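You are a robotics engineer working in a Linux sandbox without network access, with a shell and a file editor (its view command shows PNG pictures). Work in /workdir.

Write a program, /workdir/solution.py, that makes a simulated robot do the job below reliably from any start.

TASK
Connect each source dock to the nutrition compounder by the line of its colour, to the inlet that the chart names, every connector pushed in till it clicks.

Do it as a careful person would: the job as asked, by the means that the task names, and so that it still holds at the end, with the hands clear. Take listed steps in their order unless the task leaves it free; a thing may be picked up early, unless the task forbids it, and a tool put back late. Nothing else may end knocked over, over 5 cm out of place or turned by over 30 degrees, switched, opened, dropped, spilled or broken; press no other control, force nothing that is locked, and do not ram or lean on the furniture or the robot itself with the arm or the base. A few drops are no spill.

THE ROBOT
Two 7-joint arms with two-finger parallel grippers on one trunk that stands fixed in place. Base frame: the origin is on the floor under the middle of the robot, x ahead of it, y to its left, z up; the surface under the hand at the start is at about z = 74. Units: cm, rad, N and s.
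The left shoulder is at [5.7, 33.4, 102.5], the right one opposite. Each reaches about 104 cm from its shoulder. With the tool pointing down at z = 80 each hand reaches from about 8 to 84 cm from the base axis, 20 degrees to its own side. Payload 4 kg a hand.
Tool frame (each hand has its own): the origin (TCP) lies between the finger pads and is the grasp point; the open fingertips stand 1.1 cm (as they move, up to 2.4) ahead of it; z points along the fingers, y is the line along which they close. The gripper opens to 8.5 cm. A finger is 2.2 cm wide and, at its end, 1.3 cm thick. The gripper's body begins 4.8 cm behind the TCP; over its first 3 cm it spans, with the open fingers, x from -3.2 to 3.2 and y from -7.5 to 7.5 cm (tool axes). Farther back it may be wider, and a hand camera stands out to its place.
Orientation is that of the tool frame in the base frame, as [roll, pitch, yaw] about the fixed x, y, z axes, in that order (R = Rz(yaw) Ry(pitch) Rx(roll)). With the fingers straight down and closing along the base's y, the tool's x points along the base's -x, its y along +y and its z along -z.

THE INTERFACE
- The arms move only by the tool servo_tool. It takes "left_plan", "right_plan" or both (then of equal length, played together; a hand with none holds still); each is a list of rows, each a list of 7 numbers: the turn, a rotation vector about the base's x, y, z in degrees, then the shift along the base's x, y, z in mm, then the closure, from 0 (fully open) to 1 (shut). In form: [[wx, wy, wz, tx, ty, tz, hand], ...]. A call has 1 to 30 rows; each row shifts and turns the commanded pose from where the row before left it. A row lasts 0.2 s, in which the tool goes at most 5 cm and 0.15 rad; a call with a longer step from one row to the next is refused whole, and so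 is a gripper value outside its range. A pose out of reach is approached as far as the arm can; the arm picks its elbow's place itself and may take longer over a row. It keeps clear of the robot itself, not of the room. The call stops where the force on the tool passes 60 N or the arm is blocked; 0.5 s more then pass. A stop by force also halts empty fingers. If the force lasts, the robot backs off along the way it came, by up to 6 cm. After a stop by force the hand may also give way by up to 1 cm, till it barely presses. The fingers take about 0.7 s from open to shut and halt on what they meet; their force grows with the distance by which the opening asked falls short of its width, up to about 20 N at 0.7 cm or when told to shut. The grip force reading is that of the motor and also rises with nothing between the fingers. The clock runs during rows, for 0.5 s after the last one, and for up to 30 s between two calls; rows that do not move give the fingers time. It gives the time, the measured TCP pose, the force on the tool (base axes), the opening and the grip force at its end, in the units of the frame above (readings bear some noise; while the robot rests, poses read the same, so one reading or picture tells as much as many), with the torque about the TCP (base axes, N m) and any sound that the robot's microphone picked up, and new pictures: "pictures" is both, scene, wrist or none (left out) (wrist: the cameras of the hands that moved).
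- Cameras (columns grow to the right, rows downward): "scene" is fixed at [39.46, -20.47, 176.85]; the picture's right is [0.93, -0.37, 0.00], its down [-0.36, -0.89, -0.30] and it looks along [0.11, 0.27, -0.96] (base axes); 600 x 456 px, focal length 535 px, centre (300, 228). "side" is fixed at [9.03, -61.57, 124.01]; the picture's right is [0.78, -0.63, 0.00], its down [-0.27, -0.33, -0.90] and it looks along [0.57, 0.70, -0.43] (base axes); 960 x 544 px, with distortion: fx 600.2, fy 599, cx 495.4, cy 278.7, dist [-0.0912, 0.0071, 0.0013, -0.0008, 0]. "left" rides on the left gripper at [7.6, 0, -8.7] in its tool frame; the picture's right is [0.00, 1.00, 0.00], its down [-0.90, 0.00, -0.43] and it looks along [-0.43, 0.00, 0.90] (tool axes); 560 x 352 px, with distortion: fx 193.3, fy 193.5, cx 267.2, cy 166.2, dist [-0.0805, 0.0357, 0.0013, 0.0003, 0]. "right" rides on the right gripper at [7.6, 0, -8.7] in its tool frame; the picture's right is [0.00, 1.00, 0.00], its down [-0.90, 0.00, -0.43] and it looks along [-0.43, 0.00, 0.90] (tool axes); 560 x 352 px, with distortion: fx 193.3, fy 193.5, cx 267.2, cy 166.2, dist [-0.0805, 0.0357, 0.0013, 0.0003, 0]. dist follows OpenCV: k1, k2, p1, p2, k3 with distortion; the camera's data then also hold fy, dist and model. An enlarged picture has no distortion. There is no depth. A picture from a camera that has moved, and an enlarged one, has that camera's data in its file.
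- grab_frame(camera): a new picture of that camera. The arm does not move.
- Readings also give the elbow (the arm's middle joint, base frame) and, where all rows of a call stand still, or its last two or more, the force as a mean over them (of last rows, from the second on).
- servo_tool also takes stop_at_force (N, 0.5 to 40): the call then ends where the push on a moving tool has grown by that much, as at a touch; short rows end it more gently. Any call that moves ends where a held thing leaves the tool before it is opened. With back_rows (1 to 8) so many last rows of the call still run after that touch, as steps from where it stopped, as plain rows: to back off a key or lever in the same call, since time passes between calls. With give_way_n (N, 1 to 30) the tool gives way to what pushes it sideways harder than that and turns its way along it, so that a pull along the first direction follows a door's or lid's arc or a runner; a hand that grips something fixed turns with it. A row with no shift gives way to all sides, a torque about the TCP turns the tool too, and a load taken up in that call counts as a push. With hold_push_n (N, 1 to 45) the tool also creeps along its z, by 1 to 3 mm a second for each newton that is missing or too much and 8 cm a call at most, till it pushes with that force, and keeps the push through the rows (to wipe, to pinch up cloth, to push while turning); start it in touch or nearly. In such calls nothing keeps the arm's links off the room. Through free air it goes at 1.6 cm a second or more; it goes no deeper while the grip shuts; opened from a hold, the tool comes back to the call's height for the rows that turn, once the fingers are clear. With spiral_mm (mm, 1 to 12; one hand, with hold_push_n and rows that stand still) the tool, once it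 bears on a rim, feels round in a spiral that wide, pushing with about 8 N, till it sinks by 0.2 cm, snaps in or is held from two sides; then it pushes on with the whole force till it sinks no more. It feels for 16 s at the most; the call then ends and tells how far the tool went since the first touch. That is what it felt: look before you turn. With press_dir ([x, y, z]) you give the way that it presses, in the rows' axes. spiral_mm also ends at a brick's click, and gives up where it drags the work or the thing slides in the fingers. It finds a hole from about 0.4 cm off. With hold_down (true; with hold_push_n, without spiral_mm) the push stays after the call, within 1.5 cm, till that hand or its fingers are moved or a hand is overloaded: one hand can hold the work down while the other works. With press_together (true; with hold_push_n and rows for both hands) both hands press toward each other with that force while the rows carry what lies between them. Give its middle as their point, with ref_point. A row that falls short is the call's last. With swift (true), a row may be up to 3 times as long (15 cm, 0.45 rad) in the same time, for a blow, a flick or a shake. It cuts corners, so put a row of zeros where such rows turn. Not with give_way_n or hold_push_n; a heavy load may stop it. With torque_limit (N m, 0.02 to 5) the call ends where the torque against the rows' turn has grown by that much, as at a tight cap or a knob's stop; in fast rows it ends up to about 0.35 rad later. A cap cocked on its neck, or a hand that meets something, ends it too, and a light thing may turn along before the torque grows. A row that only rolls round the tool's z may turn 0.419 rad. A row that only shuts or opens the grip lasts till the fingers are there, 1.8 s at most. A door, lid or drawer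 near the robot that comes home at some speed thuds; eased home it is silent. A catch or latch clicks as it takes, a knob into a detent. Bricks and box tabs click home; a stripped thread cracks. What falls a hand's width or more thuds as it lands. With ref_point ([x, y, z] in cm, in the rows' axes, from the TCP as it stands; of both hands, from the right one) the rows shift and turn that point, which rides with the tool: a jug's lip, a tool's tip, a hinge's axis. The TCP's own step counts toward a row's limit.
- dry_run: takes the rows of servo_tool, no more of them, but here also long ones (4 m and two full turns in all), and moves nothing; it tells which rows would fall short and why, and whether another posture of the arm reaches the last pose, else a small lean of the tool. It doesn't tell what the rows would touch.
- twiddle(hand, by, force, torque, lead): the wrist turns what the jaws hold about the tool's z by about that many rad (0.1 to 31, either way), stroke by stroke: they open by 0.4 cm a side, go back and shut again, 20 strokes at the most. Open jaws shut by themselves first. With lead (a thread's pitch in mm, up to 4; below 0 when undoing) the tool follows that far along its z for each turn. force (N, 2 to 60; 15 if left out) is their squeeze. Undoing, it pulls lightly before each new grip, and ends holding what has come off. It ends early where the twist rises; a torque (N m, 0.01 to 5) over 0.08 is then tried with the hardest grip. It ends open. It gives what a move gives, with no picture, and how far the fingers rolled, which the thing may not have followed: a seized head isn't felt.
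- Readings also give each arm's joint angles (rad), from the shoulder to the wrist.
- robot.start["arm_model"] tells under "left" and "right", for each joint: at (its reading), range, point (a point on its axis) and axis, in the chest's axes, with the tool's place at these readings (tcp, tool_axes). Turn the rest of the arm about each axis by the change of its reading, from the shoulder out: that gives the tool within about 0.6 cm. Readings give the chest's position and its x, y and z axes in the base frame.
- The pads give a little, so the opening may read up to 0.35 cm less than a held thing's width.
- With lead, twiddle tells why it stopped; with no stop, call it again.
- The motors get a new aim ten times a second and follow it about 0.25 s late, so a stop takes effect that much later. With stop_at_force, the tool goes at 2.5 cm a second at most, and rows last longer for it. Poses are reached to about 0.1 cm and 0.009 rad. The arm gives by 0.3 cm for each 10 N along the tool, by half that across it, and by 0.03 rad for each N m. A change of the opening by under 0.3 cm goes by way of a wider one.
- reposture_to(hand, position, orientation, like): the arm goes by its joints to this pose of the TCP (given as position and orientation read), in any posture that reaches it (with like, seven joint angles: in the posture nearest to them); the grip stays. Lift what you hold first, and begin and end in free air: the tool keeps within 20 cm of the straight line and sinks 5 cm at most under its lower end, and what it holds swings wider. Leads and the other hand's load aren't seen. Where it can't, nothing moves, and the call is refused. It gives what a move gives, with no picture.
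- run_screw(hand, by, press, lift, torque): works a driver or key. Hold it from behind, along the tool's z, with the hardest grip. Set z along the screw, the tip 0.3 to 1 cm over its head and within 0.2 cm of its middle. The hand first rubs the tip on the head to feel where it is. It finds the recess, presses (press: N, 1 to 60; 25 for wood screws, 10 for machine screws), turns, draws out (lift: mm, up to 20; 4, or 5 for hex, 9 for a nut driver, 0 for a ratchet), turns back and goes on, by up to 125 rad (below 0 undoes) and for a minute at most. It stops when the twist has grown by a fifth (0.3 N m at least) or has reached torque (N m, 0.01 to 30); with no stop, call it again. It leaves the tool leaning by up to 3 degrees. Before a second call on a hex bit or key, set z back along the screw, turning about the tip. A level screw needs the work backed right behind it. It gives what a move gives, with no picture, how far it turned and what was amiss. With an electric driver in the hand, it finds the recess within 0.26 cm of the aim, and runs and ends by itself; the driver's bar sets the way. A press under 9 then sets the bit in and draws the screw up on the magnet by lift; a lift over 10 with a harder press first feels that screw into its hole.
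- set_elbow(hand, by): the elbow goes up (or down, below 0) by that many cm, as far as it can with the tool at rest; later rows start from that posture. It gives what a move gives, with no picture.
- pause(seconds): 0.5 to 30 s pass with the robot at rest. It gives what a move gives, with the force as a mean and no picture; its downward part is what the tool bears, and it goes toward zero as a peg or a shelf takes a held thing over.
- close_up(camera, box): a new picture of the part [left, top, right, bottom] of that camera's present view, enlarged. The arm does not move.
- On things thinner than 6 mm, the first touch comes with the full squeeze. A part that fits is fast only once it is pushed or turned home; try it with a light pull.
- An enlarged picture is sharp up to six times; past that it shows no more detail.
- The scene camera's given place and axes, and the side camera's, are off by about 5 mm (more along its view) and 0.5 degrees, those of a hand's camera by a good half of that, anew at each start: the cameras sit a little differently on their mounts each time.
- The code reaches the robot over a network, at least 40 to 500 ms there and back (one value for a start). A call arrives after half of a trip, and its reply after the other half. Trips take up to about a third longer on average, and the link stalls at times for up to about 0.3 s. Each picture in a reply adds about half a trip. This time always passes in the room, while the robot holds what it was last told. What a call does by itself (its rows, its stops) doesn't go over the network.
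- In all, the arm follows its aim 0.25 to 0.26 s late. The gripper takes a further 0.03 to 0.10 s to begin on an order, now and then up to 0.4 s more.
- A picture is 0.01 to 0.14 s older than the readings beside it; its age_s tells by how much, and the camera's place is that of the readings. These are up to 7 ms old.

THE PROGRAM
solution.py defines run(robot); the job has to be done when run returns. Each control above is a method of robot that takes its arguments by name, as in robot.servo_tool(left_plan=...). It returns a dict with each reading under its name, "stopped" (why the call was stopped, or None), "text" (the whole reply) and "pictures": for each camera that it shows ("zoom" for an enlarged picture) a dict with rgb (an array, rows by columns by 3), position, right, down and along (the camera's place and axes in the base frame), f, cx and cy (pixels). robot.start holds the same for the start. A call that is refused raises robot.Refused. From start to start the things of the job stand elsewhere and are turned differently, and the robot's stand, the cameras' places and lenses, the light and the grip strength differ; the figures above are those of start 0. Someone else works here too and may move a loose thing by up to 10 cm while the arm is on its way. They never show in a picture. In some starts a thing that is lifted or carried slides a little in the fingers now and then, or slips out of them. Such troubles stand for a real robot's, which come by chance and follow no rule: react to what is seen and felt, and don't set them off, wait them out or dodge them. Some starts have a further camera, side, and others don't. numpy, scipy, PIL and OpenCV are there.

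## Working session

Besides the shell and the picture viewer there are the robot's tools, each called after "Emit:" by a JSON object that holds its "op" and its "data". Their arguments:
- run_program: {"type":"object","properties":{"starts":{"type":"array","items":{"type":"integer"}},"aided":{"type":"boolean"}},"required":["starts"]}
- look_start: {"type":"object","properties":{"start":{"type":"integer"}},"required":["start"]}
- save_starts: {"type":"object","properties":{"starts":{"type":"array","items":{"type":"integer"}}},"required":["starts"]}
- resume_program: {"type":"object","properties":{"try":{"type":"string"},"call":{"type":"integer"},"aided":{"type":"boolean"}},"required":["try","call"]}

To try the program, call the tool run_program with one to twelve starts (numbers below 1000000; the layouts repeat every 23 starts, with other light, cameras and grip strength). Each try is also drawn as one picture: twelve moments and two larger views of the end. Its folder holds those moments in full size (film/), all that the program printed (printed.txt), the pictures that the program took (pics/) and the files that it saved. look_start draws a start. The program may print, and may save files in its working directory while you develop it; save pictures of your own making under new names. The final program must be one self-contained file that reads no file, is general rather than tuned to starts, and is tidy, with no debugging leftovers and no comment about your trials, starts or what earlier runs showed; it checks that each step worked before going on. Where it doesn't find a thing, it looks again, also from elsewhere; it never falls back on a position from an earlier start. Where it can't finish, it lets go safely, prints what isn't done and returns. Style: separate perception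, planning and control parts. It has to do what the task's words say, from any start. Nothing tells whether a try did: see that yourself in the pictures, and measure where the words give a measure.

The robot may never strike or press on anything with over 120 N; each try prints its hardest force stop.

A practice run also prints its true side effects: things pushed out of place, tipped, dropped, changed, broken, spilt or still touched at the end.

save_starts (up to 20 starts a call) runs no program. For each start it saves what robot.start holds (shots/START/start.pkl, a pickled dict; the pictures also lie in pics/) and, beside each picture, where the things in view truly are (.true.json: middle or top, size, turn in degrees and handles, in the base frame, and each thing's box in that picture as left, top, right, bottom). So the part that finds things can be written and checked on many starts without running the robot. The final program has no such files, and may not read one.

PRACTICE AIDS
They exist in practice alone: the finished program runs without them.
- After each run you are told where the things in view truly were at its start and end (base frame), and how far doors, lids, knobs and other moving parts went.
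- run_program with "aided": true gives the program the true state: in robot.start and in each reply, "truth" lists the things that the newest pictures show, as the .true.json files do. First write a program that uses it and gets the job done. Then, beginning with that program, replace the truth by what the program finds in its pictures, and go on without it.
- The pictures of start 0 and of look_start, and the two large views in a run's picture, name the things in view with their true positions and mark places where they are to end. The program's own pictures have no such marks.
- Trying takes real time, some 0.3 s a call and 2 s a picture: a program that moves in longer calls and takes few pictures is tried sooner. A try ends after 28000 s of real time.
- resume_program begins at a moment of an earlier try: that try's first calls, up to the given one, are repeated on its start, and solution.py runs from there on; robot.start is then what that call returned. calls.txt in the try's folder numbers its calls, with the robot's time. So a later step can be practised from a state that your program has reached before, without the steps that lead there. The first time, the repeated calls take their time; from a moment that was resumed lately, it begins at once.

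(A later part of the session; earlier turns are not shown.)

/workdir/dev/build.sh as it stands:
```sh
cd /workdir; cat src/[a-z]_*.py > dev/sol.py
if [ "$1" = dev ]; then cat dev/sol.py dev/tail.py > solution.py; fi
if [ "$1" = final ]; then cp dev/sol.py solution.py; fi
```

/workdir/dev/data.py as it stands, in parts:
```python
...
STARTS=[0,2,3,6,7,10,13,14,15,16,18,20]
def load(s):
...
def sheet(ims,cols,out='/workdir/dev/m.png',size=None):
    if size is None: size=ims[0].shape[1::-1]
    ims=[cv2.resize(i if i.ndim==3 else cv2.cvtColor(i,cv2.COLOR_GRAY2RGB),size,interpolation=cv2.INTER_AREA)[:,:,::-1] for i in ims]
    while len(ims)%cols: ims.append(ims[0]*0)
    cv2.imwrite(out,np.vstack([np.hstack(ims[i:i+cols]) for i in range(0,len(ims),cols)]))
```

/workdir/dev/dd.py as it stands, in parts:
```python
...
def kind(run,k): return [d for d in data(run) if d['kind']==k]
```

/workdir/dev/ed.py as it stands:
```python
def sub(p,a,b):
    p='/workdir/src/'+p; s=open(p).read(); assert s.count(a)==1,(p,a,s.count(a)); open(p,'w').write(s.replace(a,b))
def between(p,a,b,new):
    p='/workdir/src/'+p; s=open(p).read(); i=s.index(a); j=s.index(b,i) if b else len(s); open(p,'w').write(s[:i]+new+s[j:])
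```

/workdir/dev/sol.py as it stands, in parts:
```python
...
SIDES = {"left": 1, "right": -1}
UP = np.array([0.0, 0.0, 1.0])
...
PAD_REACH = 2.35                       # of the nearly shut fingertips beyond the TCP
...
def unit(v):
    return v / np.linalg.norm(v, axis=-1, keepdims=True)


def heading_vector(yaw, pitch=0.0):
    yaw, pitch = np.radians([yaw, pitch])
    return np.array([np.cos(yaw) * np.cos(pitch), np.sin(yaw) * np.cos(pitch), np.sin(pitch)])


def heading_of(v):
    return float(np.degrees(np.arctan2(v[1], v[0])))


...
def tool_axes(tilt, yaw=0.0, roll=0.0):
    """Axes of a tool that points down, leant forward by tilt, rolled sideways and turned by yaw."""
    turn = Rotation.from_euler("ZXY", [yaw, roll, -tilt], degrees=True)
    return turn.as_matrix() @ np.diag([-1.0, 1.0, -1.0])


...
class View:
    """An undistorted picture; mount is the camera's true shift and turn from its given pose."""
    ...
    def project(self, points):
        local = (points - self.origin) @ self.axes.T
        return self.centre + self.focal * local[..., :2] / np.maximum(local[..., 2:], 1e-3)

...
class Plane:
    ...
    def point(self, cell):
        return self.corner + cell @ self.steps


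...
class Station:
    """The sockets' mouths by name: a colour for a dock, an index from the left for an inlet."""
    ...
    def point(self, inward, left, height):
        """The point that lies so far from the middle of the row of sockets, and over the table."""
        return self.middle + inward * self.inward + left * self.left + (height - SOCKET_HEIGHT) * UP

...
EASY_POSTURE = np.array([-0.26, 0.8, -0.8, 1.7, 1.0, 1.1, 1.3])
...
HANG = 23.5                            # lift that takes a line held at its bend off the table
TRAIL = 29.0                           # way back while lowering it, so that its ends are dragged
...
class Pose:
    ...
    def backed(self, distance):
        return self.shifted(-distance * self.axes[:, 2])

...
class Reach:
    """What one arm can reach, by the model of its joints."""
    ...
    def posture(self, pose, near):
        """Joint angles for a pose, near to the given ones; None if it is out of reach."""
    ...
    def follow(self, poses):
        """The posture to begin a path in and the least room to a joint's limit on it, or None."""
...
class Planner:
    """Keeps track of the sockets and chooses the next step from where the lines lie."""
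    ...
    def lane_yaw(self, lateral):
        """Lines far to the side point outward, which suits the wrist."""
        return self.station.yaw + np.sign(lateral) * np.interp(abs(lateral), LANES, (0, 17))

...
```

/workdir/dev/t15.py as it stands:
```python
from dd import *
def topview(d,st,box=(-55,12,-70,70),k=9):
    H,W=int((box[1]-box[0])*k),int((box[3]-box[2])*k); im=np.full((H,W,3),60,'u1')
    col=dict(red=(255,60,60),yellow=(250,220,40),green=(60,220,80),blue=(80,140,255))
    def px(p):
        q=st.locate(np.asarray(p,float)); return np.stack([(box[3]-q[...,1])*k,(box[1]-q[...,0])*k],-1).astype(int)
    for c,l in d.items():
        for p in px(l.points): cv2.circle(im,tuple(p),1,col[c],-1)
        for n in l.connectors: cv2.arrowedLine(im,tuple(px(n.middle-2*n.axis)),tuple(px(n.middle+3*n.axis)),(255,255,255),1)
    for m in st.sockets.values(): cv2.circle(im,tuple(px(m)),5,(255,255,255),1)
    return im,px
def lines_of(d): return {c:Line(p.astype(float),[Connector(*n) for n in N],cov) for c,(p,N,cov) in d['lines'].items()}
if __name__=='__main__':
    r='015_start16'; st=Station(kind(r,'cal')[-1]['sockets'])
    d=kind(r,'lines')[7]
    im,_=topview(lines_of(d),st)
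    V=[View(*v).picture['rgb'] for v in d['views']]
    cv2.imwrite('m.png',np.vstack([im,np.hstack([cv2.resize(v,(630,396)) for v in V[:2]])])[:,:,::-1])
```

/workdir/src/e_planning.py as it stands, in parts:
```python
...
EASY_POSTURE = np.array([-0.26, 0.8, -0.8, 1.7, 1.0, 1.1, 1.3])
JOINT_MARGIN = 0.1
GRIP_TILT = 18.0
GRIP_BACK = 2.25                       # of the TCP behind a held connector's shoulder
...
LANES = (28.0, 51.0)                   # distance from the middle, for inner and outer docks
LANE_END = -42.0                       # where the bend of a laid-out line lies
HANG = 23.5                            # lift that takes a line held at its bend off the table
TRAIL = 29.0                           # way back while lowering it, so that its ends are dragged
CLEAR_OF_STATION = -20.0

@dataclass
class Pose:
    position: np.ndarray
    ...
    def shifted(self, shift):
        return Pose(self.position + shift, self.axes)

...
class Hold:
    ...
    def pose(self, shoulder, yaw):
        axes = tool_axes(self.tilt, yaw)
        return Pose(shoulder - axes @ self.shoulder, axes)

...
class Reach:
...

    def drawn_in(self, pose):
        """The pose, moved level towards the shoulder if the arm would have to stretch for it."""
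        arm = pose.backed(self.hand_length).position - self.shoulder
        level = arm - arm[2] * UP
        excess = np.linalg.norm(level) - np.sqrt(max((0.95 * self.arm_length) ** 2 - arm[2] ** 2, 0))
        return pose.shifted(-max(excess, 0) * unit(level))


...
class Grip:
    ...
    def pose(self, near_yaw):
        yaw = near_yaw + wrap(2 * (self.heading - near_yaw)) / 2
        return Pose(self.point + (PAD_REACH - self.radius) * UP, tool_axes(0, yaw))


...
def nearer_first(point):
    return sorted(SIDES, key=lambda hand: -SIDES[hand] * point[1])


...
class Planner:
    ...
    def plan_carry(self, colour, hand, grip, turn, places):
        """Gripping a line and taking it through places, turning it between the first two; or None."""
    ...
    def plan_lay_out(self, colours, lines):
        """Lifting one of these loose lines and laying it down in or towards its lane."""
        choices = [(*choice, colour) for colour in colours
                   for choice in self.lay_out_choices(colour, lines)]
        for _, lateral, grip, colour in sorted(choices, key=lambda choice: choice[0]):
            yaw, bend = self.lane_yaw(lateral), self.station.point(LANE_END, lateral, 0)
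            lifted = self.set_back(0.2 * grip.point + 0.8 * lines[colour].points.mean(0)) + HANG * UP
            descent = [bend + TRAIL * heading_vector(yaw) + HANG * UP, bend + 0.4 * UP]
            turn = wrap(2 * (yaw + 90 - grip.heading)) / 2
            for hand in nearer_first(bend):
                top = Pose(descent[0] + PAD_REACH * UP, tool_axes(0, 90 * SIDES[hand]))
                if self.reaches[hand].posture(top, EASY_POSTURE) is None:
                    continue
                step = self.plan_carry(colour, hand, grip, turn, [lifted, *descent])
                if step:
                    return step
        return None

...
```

```bash
cd /workdir; cat src/c_station.py; cat dev/tail.py; cat dev/stop_at_plug.py; cat dev/t16.py; cat dev/dd.py
```

```text
class Station:
    """The sockets' mouths by name: a colour for a dock, an index from the left for an inlet."""

    def __init__(self, sockets):
        self.sockets = sockets
        mouths = np.array(list(sockets.values()))
        self.middle = mouths.mean(0)
        row = np.append(long_axis(mouths[:, :2]), 0.0)
        self.left = row * np.sign(row[1])
        self.inward = np.cross(self.left, UP)
        self.yaw = heading_of(self.inward)
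        self.table = self.middle[2] - SOCKET_HEIGHT
        places = self.locate(mouths)
        self.half_width = np.abs(places[:, 1]).max() + DOCK_SIZE / 2
        self.unevenness = np.abs(places[:, ::2] - [0, SOCKET_HEIGHT]).max()

    def point(self, inward, left, height):
        """The point that lies so far from the middle of the row of sockets, and over the table."""
        return self.middle + inward * self.inward + left * self.left + (height - SOCKET_HEIGHT) * UP

    def locate(self, points):
        """The inverse of point."""
        axes = np.array([self.inward, self.left, UP])
        return (points - self.middle) @ axes.T + SOCKET_HEIGHT * UP

    def lateral(self, name):
        return self.locate(self.sockets[name])[1]

    def front(self, cells_per_cm):
        """An upright raster through the mouths of the sockets."""
        return Plane(self.middle, -self.left, -UP, (36.0, 7.0), cells_per_cm)


def find_docks(views):
    """A rough station from the four coloured docks, or None."""
    middles = {}
    for colour in HUES:
        sights = []
        for view in views:
            found = blobs(thick_parts(colour_mask(view.rgb, colour, 0.4), view.focal / 55))
            if found:
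                sights.append((view.origin, view.ray(found[0].mean(0))))
        if len(sights) < 2:
            return None
        middles[colour], miss = triangulate(*zip(*sights))
        if miss > 2.5:
            return None
    docks = Station(middles)
    if docks.unevenness > 3:
        return None
    shift = -docks.inward * (DOCK_SIZE / 2 + SOCKET_LENGTH) + UP * (SOCKET_HEIGHT - DOCK_SEEN_AT)
    return Station({colour: middle + shift for colour, middle in middles.items()})


def find_sockets(view, station):
    """Pixels of the sockets' mouths by name; inlets only if the view shows them all."""
    front = station.front(8)
    white = view.rgb.min(2)
    flat = view.sample(front.points).min(2)
    response = (ndimage.gaussian_filter(flat, 0.7 * front.scale)
                - ndimage.gaussian_filter(flat, 1.3 * front.scale))
    peaks = (response == ndimage.maximum_filter(response, 2 * front.scale)) & (response > 3)
    peaks &= np.abs(front.points[..., 2] - station.middle[2]) < 4.5
    circle = CIRCLE @ np.array([station.left, UP])
    found, inlets = {}, []
    for peak in front.points[peaks]:
        inside, outside = view.sample(peak + circle * [[[0.7]], [[1.7]]]).min(2)
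        if np.percentile(outside, 60) > 0.75 * np.median(inside):
            continue

        def place(x):
            middle = peak + x @ [station.left, UP, unit(peak - view.origin)]
            return middle - station.inward * SOCKET_LENGTH / 2, station.inward

        x, met = fit_solid(view, np.sqrt(white), SOCKET, place, [0.5, 0.5, 1.5], (0.6, 0.3, 0.15))
        mouth = place(x)[0]
        bore, rim, around = view.sample(mouth + circle * [[[0.25]], [[0.8]], [[1.4]]])
        if met < 0.7 or rim.min() < 0.6 * np.median(rim) or bore.min() > 0.8 * np.median(rim):
            continue
        colours = [name for name in HUES if colour_mask(around[None], name, 0.4).mean() > 0.4]
        if colours:
            found[colours[0]] = view.project(mouth)
        else:
            inlets.append((-station.locate(peak)[1], view.project(mouth)))
    inlets.sort(key=lambda inlet: inlet[0])
    if len(inlets) == len(HUES) and np.ptp(np.diff([place for place, _ in inlets])) < 0.8:
        found.update(enumerate(pixel for _, pixel in inlets))
    return found


def measure_station(views, rough):
    """Adjusts the sockets and both camera mounts to all views; (station, mounts) or None."""
    sightings = [(view, find_sockets(view, rough)) for view in views]
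    sightings = [(view, seen) for view, seen in sightings if seen]
    names = [*HUES, *range(len(HUES))]
    guess = []
    for name in names:
        sights = [(view.origin, view.ray(seen[name])) for view, seen in sightings if name in seen]
        if len(sights) < 3:
            return None
        guess.append(triangulate(*zip(*sights))[0])
    if any(sum(view.hand == hand for view, _ in sightings) < 4 for hand in SIDES):
        return None
    spread = np.tile([0.25, 0.25, 0.45, 0.005, 0.005, 0.005], len(SIDES))

    def unpack(x):
        mounts = dict(zip(SIDES, (x[:len(spread)] * spread).reshape(-1, 6)))
        return dict(zip(names, x[len(spread):].reshape(-1, 3))), mounts

    def errors(x):
        mouths, mounts = unpack(x)
        misses = [0.4 * x[:len(spread)]]
        for view, seen in sightings:
            mounted = View(view.picture, view.hand, mounts[view.hand])
            pixels = mounted.project(np.array([mouths[name] for name in seen]))
            misses.append((pixels - list(seen.values())).ravel())
        return np.concatenate(misses)

    fit = least_squares(errors, np.append(0 * spread, guess), loss="soft_l1", f_scale=0.3)
    mouths, mounts = unpack(fit.x)
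    station = Station(mouths)
    if np.median(np.abs(fit.fun)) > 1.0 or station.unevenness > 0.5:
        return None
    return station, mounts


def glyph_shape(ink, cells):
    """A glyph resampled so that its size and slant don't matter, as a unit vector."""
    middle, spread = cells.mean(0), np.cov(cells.T)
    slant = spread[0, 1] / spread[1, 1]
    across, down = np.meshgrid(*[np.linspace(-2.2, 2.2, 22)] * 2)
    rows = down * np.sqrt(spread[1, 1])
    columns = across * np.sqrt(spread[0, 0] - slant * spread[0, 1]) + slant * rows
    shape = ndimage.map_coordinates(ink, [rows + middle[1], columns + middle[0]], order=1).ravel()
    return unit(shape - shape.mean())


def inlet_numerals(views, station):
    """The shape of the light numeral over each inlet, or None."""
    shapes = []
    for index in range(len(HUES)):
        middle = station.sockets[index] + SOCKET_LENGTH * station.inward + 2.75 * UP
        view = max(views, key=lambda view: unit(middle - view.origin) @ station.inward)
        ink = view.sample(Plane(middle, -station.left, -UP, (1.6, 1.45), 16).points).min(2)
        found = blobs(ink > np.percentile(ink, [10, 95]).mean(), 100)
        if not found:
            return None
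        shapes.append(glyph_shape(ndimage.gaussian_filter(ink, 2.0), found[0]))
    return np.array(shapes)


def chart_labels(view, station):
    """An upright picture of what is behind the station, the cells of the chart's labels in it
    by colour (four blobs alike, one under the other) and the chart's middle; or None."""
    behind = Plane(station.point(22, 0, 17), -station.left, -UP, (32, 20), 16)
    rgb = view.sample(behind.points)
    options = [blobs(ndimage.binary_fill_holes(colour_mask(rgb, colour, 0.3)), 300)[:4]
               for colour in HUES]

    def unlikeness(labels):
        middles = np.array([cells.mean(0) for cells in labels])
        length = np.mean([np.ptp(cells[:, 0]) for cells in labels])
        return np.ptp(middles[:, 0]) / length + np.ptp(np.log([len(cells) for cells in labels]))

    best = min(product(*options), key=unlikeness, default=None)
    if best is None or unlikeness(best) > 0.9:
        return None
    middle = np.mean([cells[cells[:, 0].argmax()] for cells in best], axis=0)
    return rgb, dict(zip(HUES, best)), behind.point(middle)


def row_numeral(rgb, label):
    """The shape of the dark glyph that follows the first word to the right of a label, or None."""
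    along = long_axis(label.astype(float))
    along *= np.sign(along[0])
    down = np.array([-along[1], along[0]])
    offsets = label - label.mean(0)
    height, end = np.ptp(offsets @ down), (offsets @ along).max()
    columns, rows = np.meshgrid(np.arange(200) / 40, np.arange(-22, 23) / 40)
    cells = label.mean(0) + (end + height * columns[..., None]) * along + height * rows[..., None] * down
    strip = cv2.remap(rgb.max(2), cells.astype(np.float32), None, cv2.INTER_LINEAR)
    ink = np.median(strip[:, :120]) - strip
    glyphs = [glyph for glyph in blobs(ink > 0.5 * np.percentile(ink[:, :120], 98))
              if 15 < np.ptp(glyph[:, 1]) < 36]
    glyphs.sort(key=lambda glyph: glyph[:, 0].min())
    for before, glyph in zip(glyphs, glyphs[1:]):
        size, start = np.ptp(glyph[:, 1]), glyph[:, 0].min()
        if start - before[:, 0].max() > 0.3 * size and start - glyphs[0][:, 0].min() > 2.5 * size:
            return glyph_shape(ink, glyph)
    return None


def read_chart(view, station, numerals):
    """The inlet that the chart names for each colour, by matching numerals; or None."""
    chart = chart_labels(view, station)
    if chart is None:
        return None
    rgb, labels, _ = chart
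    shapes = [row_numeral(rgb, label) for label in labels.values()]
    if any(shape is None for shape in shapes):
        return None
    likeness = np.array(shapes) @ numerals.T
    rows = range(len(labels))
    best, second = sorted(permutations(rows), key=lambda order: -likeness[rows, order].sum())[:2]
    if likeness[rows, best].min() < 0.65 or (likeness[rows, best] - likeness[rows, second]).sum() < 0.1:
        return None
    return dict(zip(labels, best))




# ======== development wrapper ========
import pickle as _pk, time as _tm, traceback as _tb
_LOG = None; _DATA = []; _RIG = []
def _log(*a):
    global _LOG
    if _LOG is None: _LOG = open('dbg.txt', 'w')
    t = _RIG[0].readings.get('time') if _RIG else 0
    print('%6.1f' % t, *a, file=_LOG); _LOG.flush()
np.set_printoptions(precision=2, suppress=True, linewidth=200)
def _truth(colour=None):
    if 'truth' not in _RIG[0].robot.start: return None
    T = _RIG[0].robot.grab_frame(camera='scene')['truth']
    return [t for t in T if colour is None or t['name'] == colour + ' connector']
def _wrap(owner, name, after):
    f = owner[name] if isinstance(owner, dict) else getattr(owner, name)
    def g(*a, **k):
        t = _tm.process_time(); r = f(*a, **k); after(r, _tm.process_time() - t, *a, **k); return r
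    if isinstance(owner, dict): owner[name] = g
    else: setattr(owner, name, g)
_G = globals()
def _call(r, dt, rig, control, **k):
    if not _RIG: _RIG.append(rig)
    _RIG[0].n = getattr(_RIG[0], 'n', 0) + 1
    if control == 'close_up':
        _RIG[0].truth = r.get('truth'); _log('  #%d zoom' % _RIG[0].n, k); return
    h = k.get('hand') or ('left' if 'left_plan' in k else 'right')
    _log('  #%d' % _RIG[0].n, control[:5], h[0], len(k.get(h + '_plan', [])), r[h + '_position'], 'F', r[h + '_ft_force'], 'o', r[h + '_opening'], 'q', np.array(r[h + '_joint angles']), r['stopped'] or '', r.get('heard') or '')
_wrap(Rig, 'call', _call)
def _keep(kind, **k): _DATA.append(dict(kind=kind, t=_RIG[0].readings['time'], **k))
def _v(view): return (view.picture, view.hand, getattr(view, '_m', np.zeros(6)))
_vi = View.__init__
def _vinit(self, picture, hand, mount=np.zeros(6)): _vi(self, picture, hand, mount); self._m = mount
View.__init__ = _vinit
_wrap(_G, 'find_docks', lambda r, dt, views: (_log('DOCKS', r and (r.middle, r.yaw)), _keep('docks', views=[_v(v) for v in views])))
_wrap(_G, 'measure_station', lambda r, dt, views, rough: (_log('STATION %.1fs' % dt, r and (r[0].sockets, r[1])), _keep('cal', views=[_v(v) for v in views], rough=rough.sockets, sockets=r and r[0].sockets)))
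_wrap(_G, 'read_chart', lambda r, dt, view, st, n: (_log('CHART', r), _keep('chart', view=_v(view), numerals=n, result=r)))
def _lines(r, dt, views, st):
    _log('LINES %.1fs' % dt, *['%s%s' % (c[0] + '*' * l.covered, [(*st.locate(n.middle)[:2].round().astype(int).tolist(), round(heading_of(n.axis))) for n in l.connectors]) for c, l in r.items()])
    _keep('lines', views=[_v(v) for v in views], lines={c: (l.points.astype('f4'), [(n.shoulder, n.axis) for n in l.connectors], l.covered) for c, l in r.items()})
_wrap(_G, 'find_lines', _lines)
def _step(r, dt, pl, lines):
    st = pl.station
    d = None if r is None else (st.locate(r.path[0].position), st.locate(r.path[-1].position), r.anchored) if isinstance(r, Shift) else (st.locate(r.connector.shoulder), r.socket)
    _log('STEP %.1fs' % dt, r and (type(r).__name__, r.colour, r.hand), d); _DATA[-1]['step'] = r and (type(r).__name__, r.colour, r.hand, d); _DATA[-1]['seated'] = set(pl.seated)
_wrap(Planner, 'next_step', _step)
def _cmp(n, colour):
    T = [t for t in (getattr(_RIG[0], 'truth', None) or []) if t['name'] == colour + ' connector']
    if not T: return None, ''
    c = n.shoulder - 0.9 * n.axis; t = min(T, key=lambda t: np.linalg.norm(t['centre'] - c))
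    return t, ('ERR', c - t['centre'], 'yaw %.1f' % wrap(heading_of(n.axis) - t['yaw'] - 90), 'pitch %.1f true %.0f' % (np.degrees(np.arcsin(n.axis[2])), t['tilt'] - 90))
def _fit(kind):
    def f(r, dt, view, colour, guess):
        t, e = _cmp(r, colour)
        _log(kind.upper(), colour, 'met %.2f' % r.score, 'moved', r.shoulder - guess.shoulder, 'pitch %.1f' % np.degrees(np.arcsin(r.axis[2])), *e)
        _keep(kind, view=_v(view), colour=colour, guess=(guess.shoulder, guess.axis), result=(r.shoulder, r.axis, r.score), truth=t)
    return f
_wrap(_G, 'fit_lying', _fit('lying')); _wrap(_G, 'fit_held', _fit('held'))
_wrap(_G, 'seat_gap', lambda r, dt, view, st, socket, colour: (_log('GAP', socket, colour, r and round(r, 2)), _keep('gap', view=_v(view), socket=socket, colour=colour, result=r)))
_wrap(Arm, 'push_home', lambda r, dt, arm, seat, d, e: _log('PUSH', np.array(r), 'snaps', arm.rig.times_heard('snap'), 'grip', arm.reading('grasp_force'), 'left to go', seat.position - arm.pose.position))
_si = Setback.__init__
Setback.__init__ = lambda self, *a: (_si(self, *a), _log('SETBACK', *a))[0]
_run = run
def run(robot):
    try: _run(robot)
    except Exception: _log(_tb.format_exc()); raise
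    finally: _pk.dump(_DATA, open('data.pkl', 'wb'))
_OPT = {}
def _stop(self, arm, step): raise SystemExit
Job.plug = _stop
_run0 = run
def run(robot):
    try: _run0(robot)
    except SystemExit: pass
from t15 import *
from data import *
import time
cases=[]
for s in STARTS:
    D=load(s); so,m=pickle.load(open(f'cal{s}.pkl','rb')); st=Station(so)
    cases.append((s,st,[View(p,h,m[h]) for h,p in D['survey']]))
r='015_start16'; cases.append((16,Station(kind(r,'cal')[-1]['sockets']),[View(*v) for v in kind(r,'lines')[7]['views']]))
ims=[]
for s,st,V in cases:
    S=pickle.load(open(f'../shots/{s}/start.pkl','rb')); L=find_lines(V,st)
    P=Planner(st,dict(yellow=1,red=2,green=0,blue=3),{h:Reach(S,h) for h in SIDES})
    im,px=topview(L,st,(-38,12,-48,48),5); t=time.time(); first=P.next_step(L); t=time.time()-t; o=[]
    for c in HUES:
        r=P.plan_lay_out([c],L)
        if r: cv2.line(im,*[tuple(px(r.grip.point+k*2.2*heading_vector(r.grip.heading+90))) for k in (-1,1)],(255,0,255) if c==first.colour else (255,255,255),2)
        o.append(f'{c[0]} '+(f'{r.hand[0]} {r.grip.cost:.0f} r{r.grip.radius} >{st.locate(r.path[-1].position)[1]:.0f}' if r else 'None'))
    print(s,first.colour,'%.1fs'%t,' | '.join(o)); cv2.putText(im,str(s),(5,20),0,.6,(255,255,255)); ims.append(im)
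sheet(ims,3)
import pickle,numpy as np,cv2,sys,glob
from sol import *
from data import sheet
np.set_printoptions(precision=2,suppress=True,linewidth=170)
def data(run): return pickle.load(open(f'/workdir/runs/{run}/data.pkl','rb'))
def kind(run,k): return [d for d in data(run) if d['kind']==k]
```

```bash
cd /workdir; sh dev/build.sh; cd dev; cat t15.py data.py; cat > t19.py <<'E'
from t15 import *
from data import *
for s in STARTS[:6]:
    so,m=pickle.load(open(f'cal{s}.pkl','rb')); st=Station(so)
    S=pickle.load(open(f'../shots/{s}/start.pkl','rb'))
    R={h:Reach(S,h) for h in SIDES}
    P=Planner(st,dict(yellow=1,red=2,green=0,blue=3),R)
    print(s, st.middle, 'yaw %.1f'%st.yaw, R['left'].shoulder)
    for lat in (51,28,12,-12,-28,-51):
        h='left' if lat>0 else 'right'
        yaw=P.lane_yaw(lat); o=[]
        for end in (-42,-40,-38,-36):
            bend=st.point(end,lat,0)
            top=Pose(bend+TRAIL*heading_vector(yaw)+(HANG+PAD_REACH)*UP,None)
            r=[]
            for y in (yaw+90,yaw-90):
                ax=tool_axes(0,y)
                w=R[h].follow([Pose(top.position,ax),Pose(bend+(0.4+PAD_REACH)*UP,ax)])
                a=R[h].posture(Pose(top.position,ax),EASY_POSTURE) is not None
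                b=R[h].posture(Pose(bend+(0.4+PAD_REACH)*UP,ax),EASY_POSTURE) is not None
                r.append('%s%d%d'%('%.2f'%w[1] if w else '----',a,b))
            o.append('%d:%s'%(end,'/'.join(r)))
        print('  ',lat,bend[:2],*o)
E
python3 t19.py
```

```text
from dd import *
def topview(d,st,box=(-55,12,-70,70),k=9):
    H,W=int((box[1]-box[0])*k),int((box[3]-box[2])*k); im=np.full((H,W,3),60,'u1')
    col=dict(red=(255,60,60),yellow=(250,220,40),green=(60,220,80),blue=(80,140,255))
    def px(p):
        q=st.locate(np.asarray(p,float)); return np.stack([(box[3]-q[...,1])*k,(box[1]-q[...,0])*k],-1).astype(int)
    for c,l in d.items():
        for p in px(l.points): cv2.circle(im,tuple(p),1,col[c],-1)
        for n in l.connectors: cv2.arrowedLine(im,tuple(px(n.middle-2*n.axis)),tuple(px(n.middle+3*n.axis)),(255,255,255),1)
    for m in st.sockets.values(): cv2.circle(im,tuple(px(m)),5,(255,255,255),1)
    return im,px
def lines_of(d): return {c:Line(p.astype(float),[Connector(*n) for n in N],cov) for c,(p,N,cov) in d['lines'].items()}
if __name__=='__main__':
    r='015_start16'; st=Station(kind(r,'cal')[-1]['sockets'])
    d=kind(r,'lines')[7]
    im,_=topview(lines_of(d),st)
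    V=[View(*v).picture['rgb'] for v in d['views']]
    cv2.imwrite('m.png',np.vstack([im,np.hstack([cv2.resize(v,(630,396)) for v in V[:2]])])[:,:,::-1])
import pickle,glob,json,numpy as np,cv2
STARTS=[0,2,3,6,7,10,13,14,15,16,18,20]
def load(s):
    L=pickle.load(open(f'/workdir/runs/012_start{s}/log.pkl','rb'))
    D={'y0':L[-1]['y0']}
    for e in L[:-1]:
        if 'tag' in e: D.setdefault(e['tag'],[]).append((e['cam'],e['pictures']['zoom']))
    T={}
    for f in glob.glob(f'/workdir/shots/{s}/pics/*.true.json'):
        for t in json.load(open(f))['things']: T[(t['name'],tuple(t['centre']))]=t
    D['truth']=list(T.values())
    return D
def sheet(ims,cols,out='/workdir/dev/m.png',size=None):
    if size is None: size=ims[0].shape[1::-1]
    ims=[cv2.resize(i if i.ndim==3 else cv2.cvtColor(i,cv2.COLOR_GRAY2RGB),size,interpolation=cv2.INTER_AREA)[:,:,::-1] for i in ims]
    while len(ims)%cols: ims.append(ims[0]*0)
    cv2.imwrite(out,np.vstack([np.hstack(ims[i:i+cols]) for i in range(0,len(ims),cols)]))
0 [70.95  5.07 79.06] yaw 0.1 [  5.68  33.42 102.49]
   51 [34.86 56.01] -42:0.1911/0.0711 -40:0.2311/0.0711 -38:0.2811/0.1011 -36:0.2311/0.1511
   28 [34.9  33.01] -42:----10/----00 -40:----10/----00 -38:0.0111/----00 -36:0.0811/----00
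   12 [34.93 17.01] -42:0.0511/----01 -40:0.1011/----01 -38:0.1511/----01 -36:0.2111/----01
   -12 [34.97 -6.99] -42:----01/0.2611 -40:----01/0.3011 -38:----01/0.3211 -36:----01/0.2711
   -28 [ 35.   -22.99] -42:----00/----10 -40:----01/0.0211 -38:----01/0.0711 -36:----01/0.1311
   -51 [ 35.04 -45.99] -42:----10/0.0011 -40:----10/0.0511 -38:----10/0.1111 -36:----10/0.1711
2 [71.04 -5.05 79.05] yaw 0.1 [  6.01  33.53 102.49]
   51 [34.94 45.88] -42:0.0011/----10 -40:0.0511/----10 -38:0.1011/----10 -36:0.1611/----10
   28 [34.99 22.88] -42:----10/----00 -40:0.0211/----01 -38:0.0711/----01 -36:0.1311/----01
   12 [35.02  6.88] -42:0.2611/----01 -40:0.3111/----01 -38:0.3211/----01 -36:0.2711/----01
   -12 [ 35.07 -17.12] -42:----01/0.0511 -40:----01/0.1011 -38:----01/0.1511 -36:----01/0.2111
   -28 [ 35.1  -33.12] -42:----00/----10 -40:----00/----10 -38:----00/0.0211 -36:----00/0.0811
   -51 [ 35.14 -56.12] -42:0.0711/0.2011 -40:0.1011/0.2411 -38:0.1111/0.2811 -36:0.1211/0.2211
3 [ 70.91 -10.08  79.08] yaw 0.2 [  6.03  33.53 102.47]
   51 [34.74 40.8 ] -42:----10/----00 -40:0.0011/----10 -38:0.0411/----10 -36:0.1011/----10
   28 [34.82 17.8 ] -42:0.0311/----01 -40:0.0811/----01 -38:0.1411/----01 -36:0.1911/----01
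   12 [34.87  1.8 ] -42:0.3711/----01 -40:0.3211/----01 -38:0.2511/----01 -36:----01/----01
   -12 [ 34.94 -22.2 ] -42:----00/----10 -40:----01/0.0211 -38:----01/0.0811 -36:----01/0.1411
   -28 [ 34.99 -38.2 ] -42:----00/----10 -40:----00/----10 -38:----00/0.0311 -36:----00/0.0911
   -51 [ 35.07 -61.2 ] -42:0.0911/0.3011 -40:0.1111/0.2511 -38:----01/----01 -36:----01/----01
6 [71.02 -0.01 79.04] yaw -0.1 [  5.99  33.55 102.48]
   51 [35.14 51.07] -42:0.0911/----10 -40:0.1411/----10 -38:0.1911/0.1111 -36:0.2511/0.1111
   28 [35.09 28.07] -42:----10/----00 -40:----10/----00 -38:0.0311/----01 -36:0.0911/----01
   12 [35.05 12.07] -42:0.1511/----01 -40:0.1911/----01 -38:0.2411/----01 -36:0.3011/----01
   -12 [ 34.99 -11.93] -42:----01/0.1511 -40:----01/0.2011 -38:----01/0.2511 -36:----01/0.3011
   -28 [ 34.96 -27.93] -42:----00/----10 -40:----00/----10 -38:----01/0.0311 -36:----01/0.0911
   -51 [ 34.9  -50.93] -42:----10/0.0811 -40:----10/0.1311 -38:----10/0.1811 -36:0.1111/0.2411
7 [70.94 -4.93 78.94] yaw -0.1 [  6.07  33.53 102.5 ]
   51 [35.06 46.15] -42:0.0011/----10 -40:0.0511/----10 -38:0.1111/----10 -36:0.1711/----10
   28 [35.   23.15] -42:----10/----00 -40:0.0111/----01 -38:0.0711/----01 -36:0.1311/----01
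   12 [34.97  7.15] -42:0.2611/----01 -40:0.3011/----01 -38:0.3311/----01 -36:0.2811/----01
   -12 [ 34.91 -16.85] -42:----01/0.0511 -40:----01/0.1011 -38:----01/0.1511 -36:----01/0.2111
   -28 [ 34.87 -32.85] -42:----00/----10 -40:----00/----10 -38:----00/0.0111 -36:----00/0.0711
   -51 [ 34.82 -55.85] -42:0.0611/0.1811 -40:0.0711/0.2311 -38:0.1011/0.2811 -36:0.1211/0.2411
10 [70.98 -9.94 79.06] yaw -0.2 [  5.93  33.54 102.46]
   51 [35.15 41.18] -42:----10/----00 -40:0.0011/----10 -38:0.0611/----10 -36:0.1211/----10
   28 [35.08 18.18] -42:0.0311/----01 -40:0.0911/----01 -38:0.1411/----01 -36:0.2011/----01
   12 [35.02  2.18] -42:0.3611/----01 -40:0.3111/----01 -38:0.2511/----01 -36:----01/----01
   -12 [ 34.94 -21.82] -42:----01/----10 -40:----01/0.0311 -38:----01/0.0911 -36:----01/0.1511
   -28 [ 34.89 -37.82] -42:----00/----10 -40:----00/----10 -38:----00/0.0311 -36:----00/0.0911
   -51 [ 34.81 -60.82] -42:0.1411/0.3011 -40:0.0711/0.2611 -38:----01/----01 -36:----01/----01
```

```bash
cd /workdir/dev; cat > t19.py <<'E'
from t15 import *
from data import *
s=0
S=pickle.load(open(f'../shots/{s}/start.pkl','rb'))
R=Reach(S,'left'); print(R.limits, R.arm_length,R.hand_length)
for y in (20,27,33,40,46):
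  for x in (29,31,33,35,37):
    o=[]
    for lean in (0,8):
        ax=Rotation.from_euler('y',lean,degrees=True).as_matrix()@tool_axes(0,90)
        p=Pose(np.array([x,y,76.75]),ax); q=R.posture(p,EASY_POSTURE)
        d=np.linalg.norm(p.backed(R.hand_length).position-R.shoulder)
        o.append('%.1f %.2f '%(d,d/R.arm_length)+('None' if q is None else 'j%d %.2f'%(np.abs(q-R.limits).min(0).argmin(),np.abs(q-R.limits).min())))
    print(y,x,*o,sep=' | ')
E
python3 t19.py
```

```text
[[-2.95 -2.1  -2.95  0.13 -2.95 -1.94 -2.95]
 [ 2.95  2.1   2.95  2.43  2.95  1.94  2.95]] 73.52561045951322 30.9500032310176
20 | 29 | 27.4 0.37 j3 0.00 | 31.1 0.42 j3 0.12
20 | 31 | 29.1 0.40 j3 0.05 | 32.9 0.45 j3 0.18
20 | 33 | 30.9 0.42 j3 0.11 | 34.7 0.47 j3 0.23
20 | 35 | 32.7 0.44 j3 0.17 | 36.5 0.50 j3 0.29
20 | 37 | 34.5 0.47 j3 0.23 | 38.4 0.52 j3 0.36
27 | 29 | 24.7 0.34 None | 28.8 0.39 j3 0.05
27 | 31 | 26.6 0.36 j3 0.00 | 30.7 0.42 j3 0.11
27 | 33 | 28.5 0.39 j3 0.04 | 32.6 0.44 j3 0.17
27 | 35 | 30.5 0.41 j3 0.10 | 34.6 0.47 j3 0.23
27 | 37 | 32.4 0.44 j3 0.16 | 36.5 0.50 j3 0.30
33 | 29 | 23.9 0.33 None | 28.1 0.38 j3 0.03
33 | 31 | 25.9 0.35 None | 30.0 0.41 j3 0.09
33 | 33 | 27.8 0.38 j3 0.01 | 32.0 0.44 j3 0.15
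33 | 35 | 29.8 0.41 j3 0.08 | 34.0 0.46 j3 0.22
33 | 37 | 31.8 0.43 j3 0.14 | 36.0 0.49 j3 0.28
40 | 29 | 24.8 0.34 None | 28.8 0.39 j3 0.05
40 | 31 | 26.7 0.36 j3 0.00 | 30.7 0.42 j3 0.11
40 | 33 | 28.6 0.39 j3 0.04 | 32.7 0.44 j3 0.18
40 | 35 | 30.5 0.41 j3 0.11 | 34.6 0.47 j3 0.24
40 | 37 | 32.4 0.44 j3 0.17 | 36.6 0.50 j3 0.30
46 | 29 | 27.0 0.37 j3 0.00 | 30.8 0.42 j3 0.12
46 | 31 | 28.7 0.39 j3 0.05 | 32.6 0.44 j3 0.18
46 | 33 | 30.5 0.42 j3 0.11 | 34.4 0.47 j3 0.23
46 | 35 | 32.3 0.44 j3 0.17 | 36.2 0.49 j3 0.30
46 | 37 | 34.2 0.46 j3 0.23 | 38.1 0.52 j3 0.36
```

```bash
cd /workdir/dev; cat ed.py; cat > e1.py <<'E'
from ed import *
between('e_planning.py','    def drawn_in(self, pose):','@dataclass\nclass Grip','''    def eased(self, pose):
        """The pose, moved level till the arm has neither to stretch nor to fold up for it."""
        arm = pose.backed(self.hand_length).position - self.shoulder
        level = arm - arm[2] * UP
        least, most = np.sqrt(np.maximum((EASY_SPAN * self.arm_length) ** 2 - arm[2] ** 2, 0))
        return pose.shifted(np.clip(np.linalg.norm(level), least, most) * unit(level) - level)


''')
sub('e_planning.py','JOINT_MARGIN = 0.1\n','EASY_SPAN = np.array([0.39, 0.95])     # from shoulder to wrist, in arm lengths\nJOINT_MARGIN = 0.1\n')
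between('e_planning.py','            for hand in nearer_first(bend):','        return None\n\n    def plan_tug','''            for hand in nearer_first(bend):
                step = self.plan_carry(colour, hand, grip, turn, [lifted, *descent])
                if step and np.linalg.norm((step.path[-2].position - descent[0])[:2]) < 6:
                    return step
''')
sub('e_planning.py','LANE_END = -42.0 ','LANE_END = -41.0 ')
sub('e_planning.py','TRAIL = 29.0 ','TRAIL = 30.0 ')
E
python3 e1.py; sed -i 's/drawn_in/eased/g' ../src/*.py; cd ..; sh dev/build.sh; cd dev; python3 t16.py
cat > t20.py <<'E'
from dd import *
import os
ims=[]
for r in sorted(os.listdir('../runs')):
    if r[:3] not in ('015','016'): continue
    try: K=kind(r,'lying')
    except Exception as e: print(r,e); continue
    for d in K:
        t=d['truth']
        if t and abs(t['tilt']-90)>6:
            print(r,d['t'],d['colour'],t['centre'],t['yaw'],t['tilt'],t.get('size'),'met %.2f'%d['result'][2], 'guess yaw %.0f'%heading_of(d['guess'][1]),'fit %.0f'%heading_of(d['result'][1]))
            v=View(*d['view']); p=v.project(np.array(t['centre'])).astype(int); im=np.pad(v.picture['rgb'],((90,90),(90,90),(0,0)))
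            ims.append(im[p[1]:p[1]+180,p[0]:p[0]+180])
sheet(ims,5,size=(270,270))
E
python3 t20.py
```

```text
def sub(p,a,b):
    p='/workdir/src/'+p; s=open(p).read(); assert s.count(a)==1,(p,a,s.count(a)); open(p,'w').write(s.replace(a,b))
def between(p,a,b,new):
    p='/workdir/src/'+p; s=open(p).read(); i=s.index(a); j=s.index(b,i) if b else len(s); open(p,'w').write(s[:i]+new+s[j:])
0 red 0.5s r l 0 r0.25 >28 | y l 0 r0.25 >51 | g r 0 r0.25 >-27 | b r 0 r0.25 >-52
2 green 0.5s r l 0 r0.25 >27 | y l 0 r0.25 >52 | g r 0 r0.25 >-28 | b r 0 r0.25 >-51
3 red 0.6s r l 0 r0.25 >28 | y l 11 r0.25 >52 | g r 13 r0.25 >-29 | b r 0 r0.25 >-51
6 green 0.6s r l 0 r0.25 >27 | y l 0 r0.25 >51 | g r 0 r0.25 >-27 | b r 1 r0.25 >-51
7 red 0.7s r l 0 r0.25 >27 | y l 0 r0.25 >52 | g r 0 r0.25 >-28 | b r 0 r0.25 >-51
10 green 0.5s r l 0 r0.25 >28 | y l 0 r0.25 >52 | g r 0 r0.25 >-29 | b r 0 r0.25 >-51
13 green 0.6s r l 0 r0.25 >28 | y l 0 r0.25 >51 | g r 0 r0.25 >-27 | b r 0 r0.25 >-51
14 yellow 1.0s r l 0 r0.25 >28 | y l 1 r0.25 >52 | g r 0 r0.25 >-29 | b r 0 r0.25 >-51
15 red 0.7s r l 0 r0.25 >29 | y l 8 r0.25 >51 | g r 0 r0.25 >-28 | b r 19 r0.75 >-52
16 green 0.7s r l 19 r0.75 >28 | y l 0 r0.25 >51 | g r 0 r0.25 >-27 | b r 28 r0.25 >-52
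18 green 0.6s r l 0 r0.25 >27 | y l 0 r0.25 >52 | g r 0 r0.25 >-28 | b r 0 r0.25 >-51
20 green 1.0s r l 0 r0.25 >28 | y l 0 r0.25 >52 | g r 0 r0.25 >-29 | b r 1 r0.25 >-51
16 green 0.6s r l 19 r0.75 >28 | y l 0 r0.25 >51 | g r 0 r0.25 >-27 | b r 28 r0.25 >-52
015_start4 615.5 blue [47.9, -25.3, 75.0] 54.0 98 [1.5, 1.5, 4.3] met 0.97 guess yaw -30 fit -32
016_start12 585.2 red [49.4, 24.3, 74.9] -46.0 82 [1.5, 1.5, 4.3] met 0.91 guess yaw 50 fit 45
016_start12 636.2 red [50.6, 24.1, 75.0] -37.0 74 [1.5, 1.5, 4.3] met 0.91 guess yaw 40 fit 44
016_start16 404.0 red [54.9, 25.1, 75.3] -5.0 59 [1.5, 1.5, 4.3] met 0.71 guess yaw 70 fit 84
016_start16 441.0 red [52.3, 21.4, 75.5] -24.0 53 [1.5, 1.5, 4.3] met 0.81 guess yaw 40 fit 50
016_start16 521.1 red [49.2, 24.5, 75.3] 0.0 59 [1.5, 1.5, 4.3] met 0.75 guess yaw 80 fit 92
016_start16 559.4 red [51.4, 20.3, 75.5] -25.0 52 [1.5, 1.5, 4.3] met 0.70 guess yaw 40 fit 42
016_start16 619.0 red [54.9, 22.6, 75.5] -37.0 53 [1.5, 1.5, 4.3] met 0.78 guess yaw 30 fit 29
016_start16 643.9 red [54.4, 23.5, 75.3] -28.0 59 [1.5, 1.5, 4.3] met 0.78 guess yaw 50 fit 58
016_start16 717.1 red [52.7, 22.1, 75.5] -27.0 53 [1.5, 1.5, 4.3] met 0.76 guess yaw 70 fit 78
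016_start16 755.4 red [49.8, 20.7, 75.3] -19.0 59 [1.5, 1.5, 4.3] met 0.82 guess yaw 60 fit 67
016_start16 792.0 red [52.7, 19.5, 75.6] -41.0 48 [1.5, 1.5, 4.3] met 0.77 guess yaw 10 fit 4
016_start16 886.3 red [52.4, 20.0, 75.1] -37.0 66 [1.5, 1.5, 4.3] met 0.89 guess yaw 40 fit 46
016_start16 920.9 red [49.6, 18.3, 75.2] -27.0 64 [1.5, 1.5, 4.3] met 0.75 guess yaw 40 fit 41
016_start9 529.1 red [49.0, 21.7, 74.9] -23.0 77 [1.5, 1.5, 4.3] met 0.91 guess yaw 60 fit 62
```

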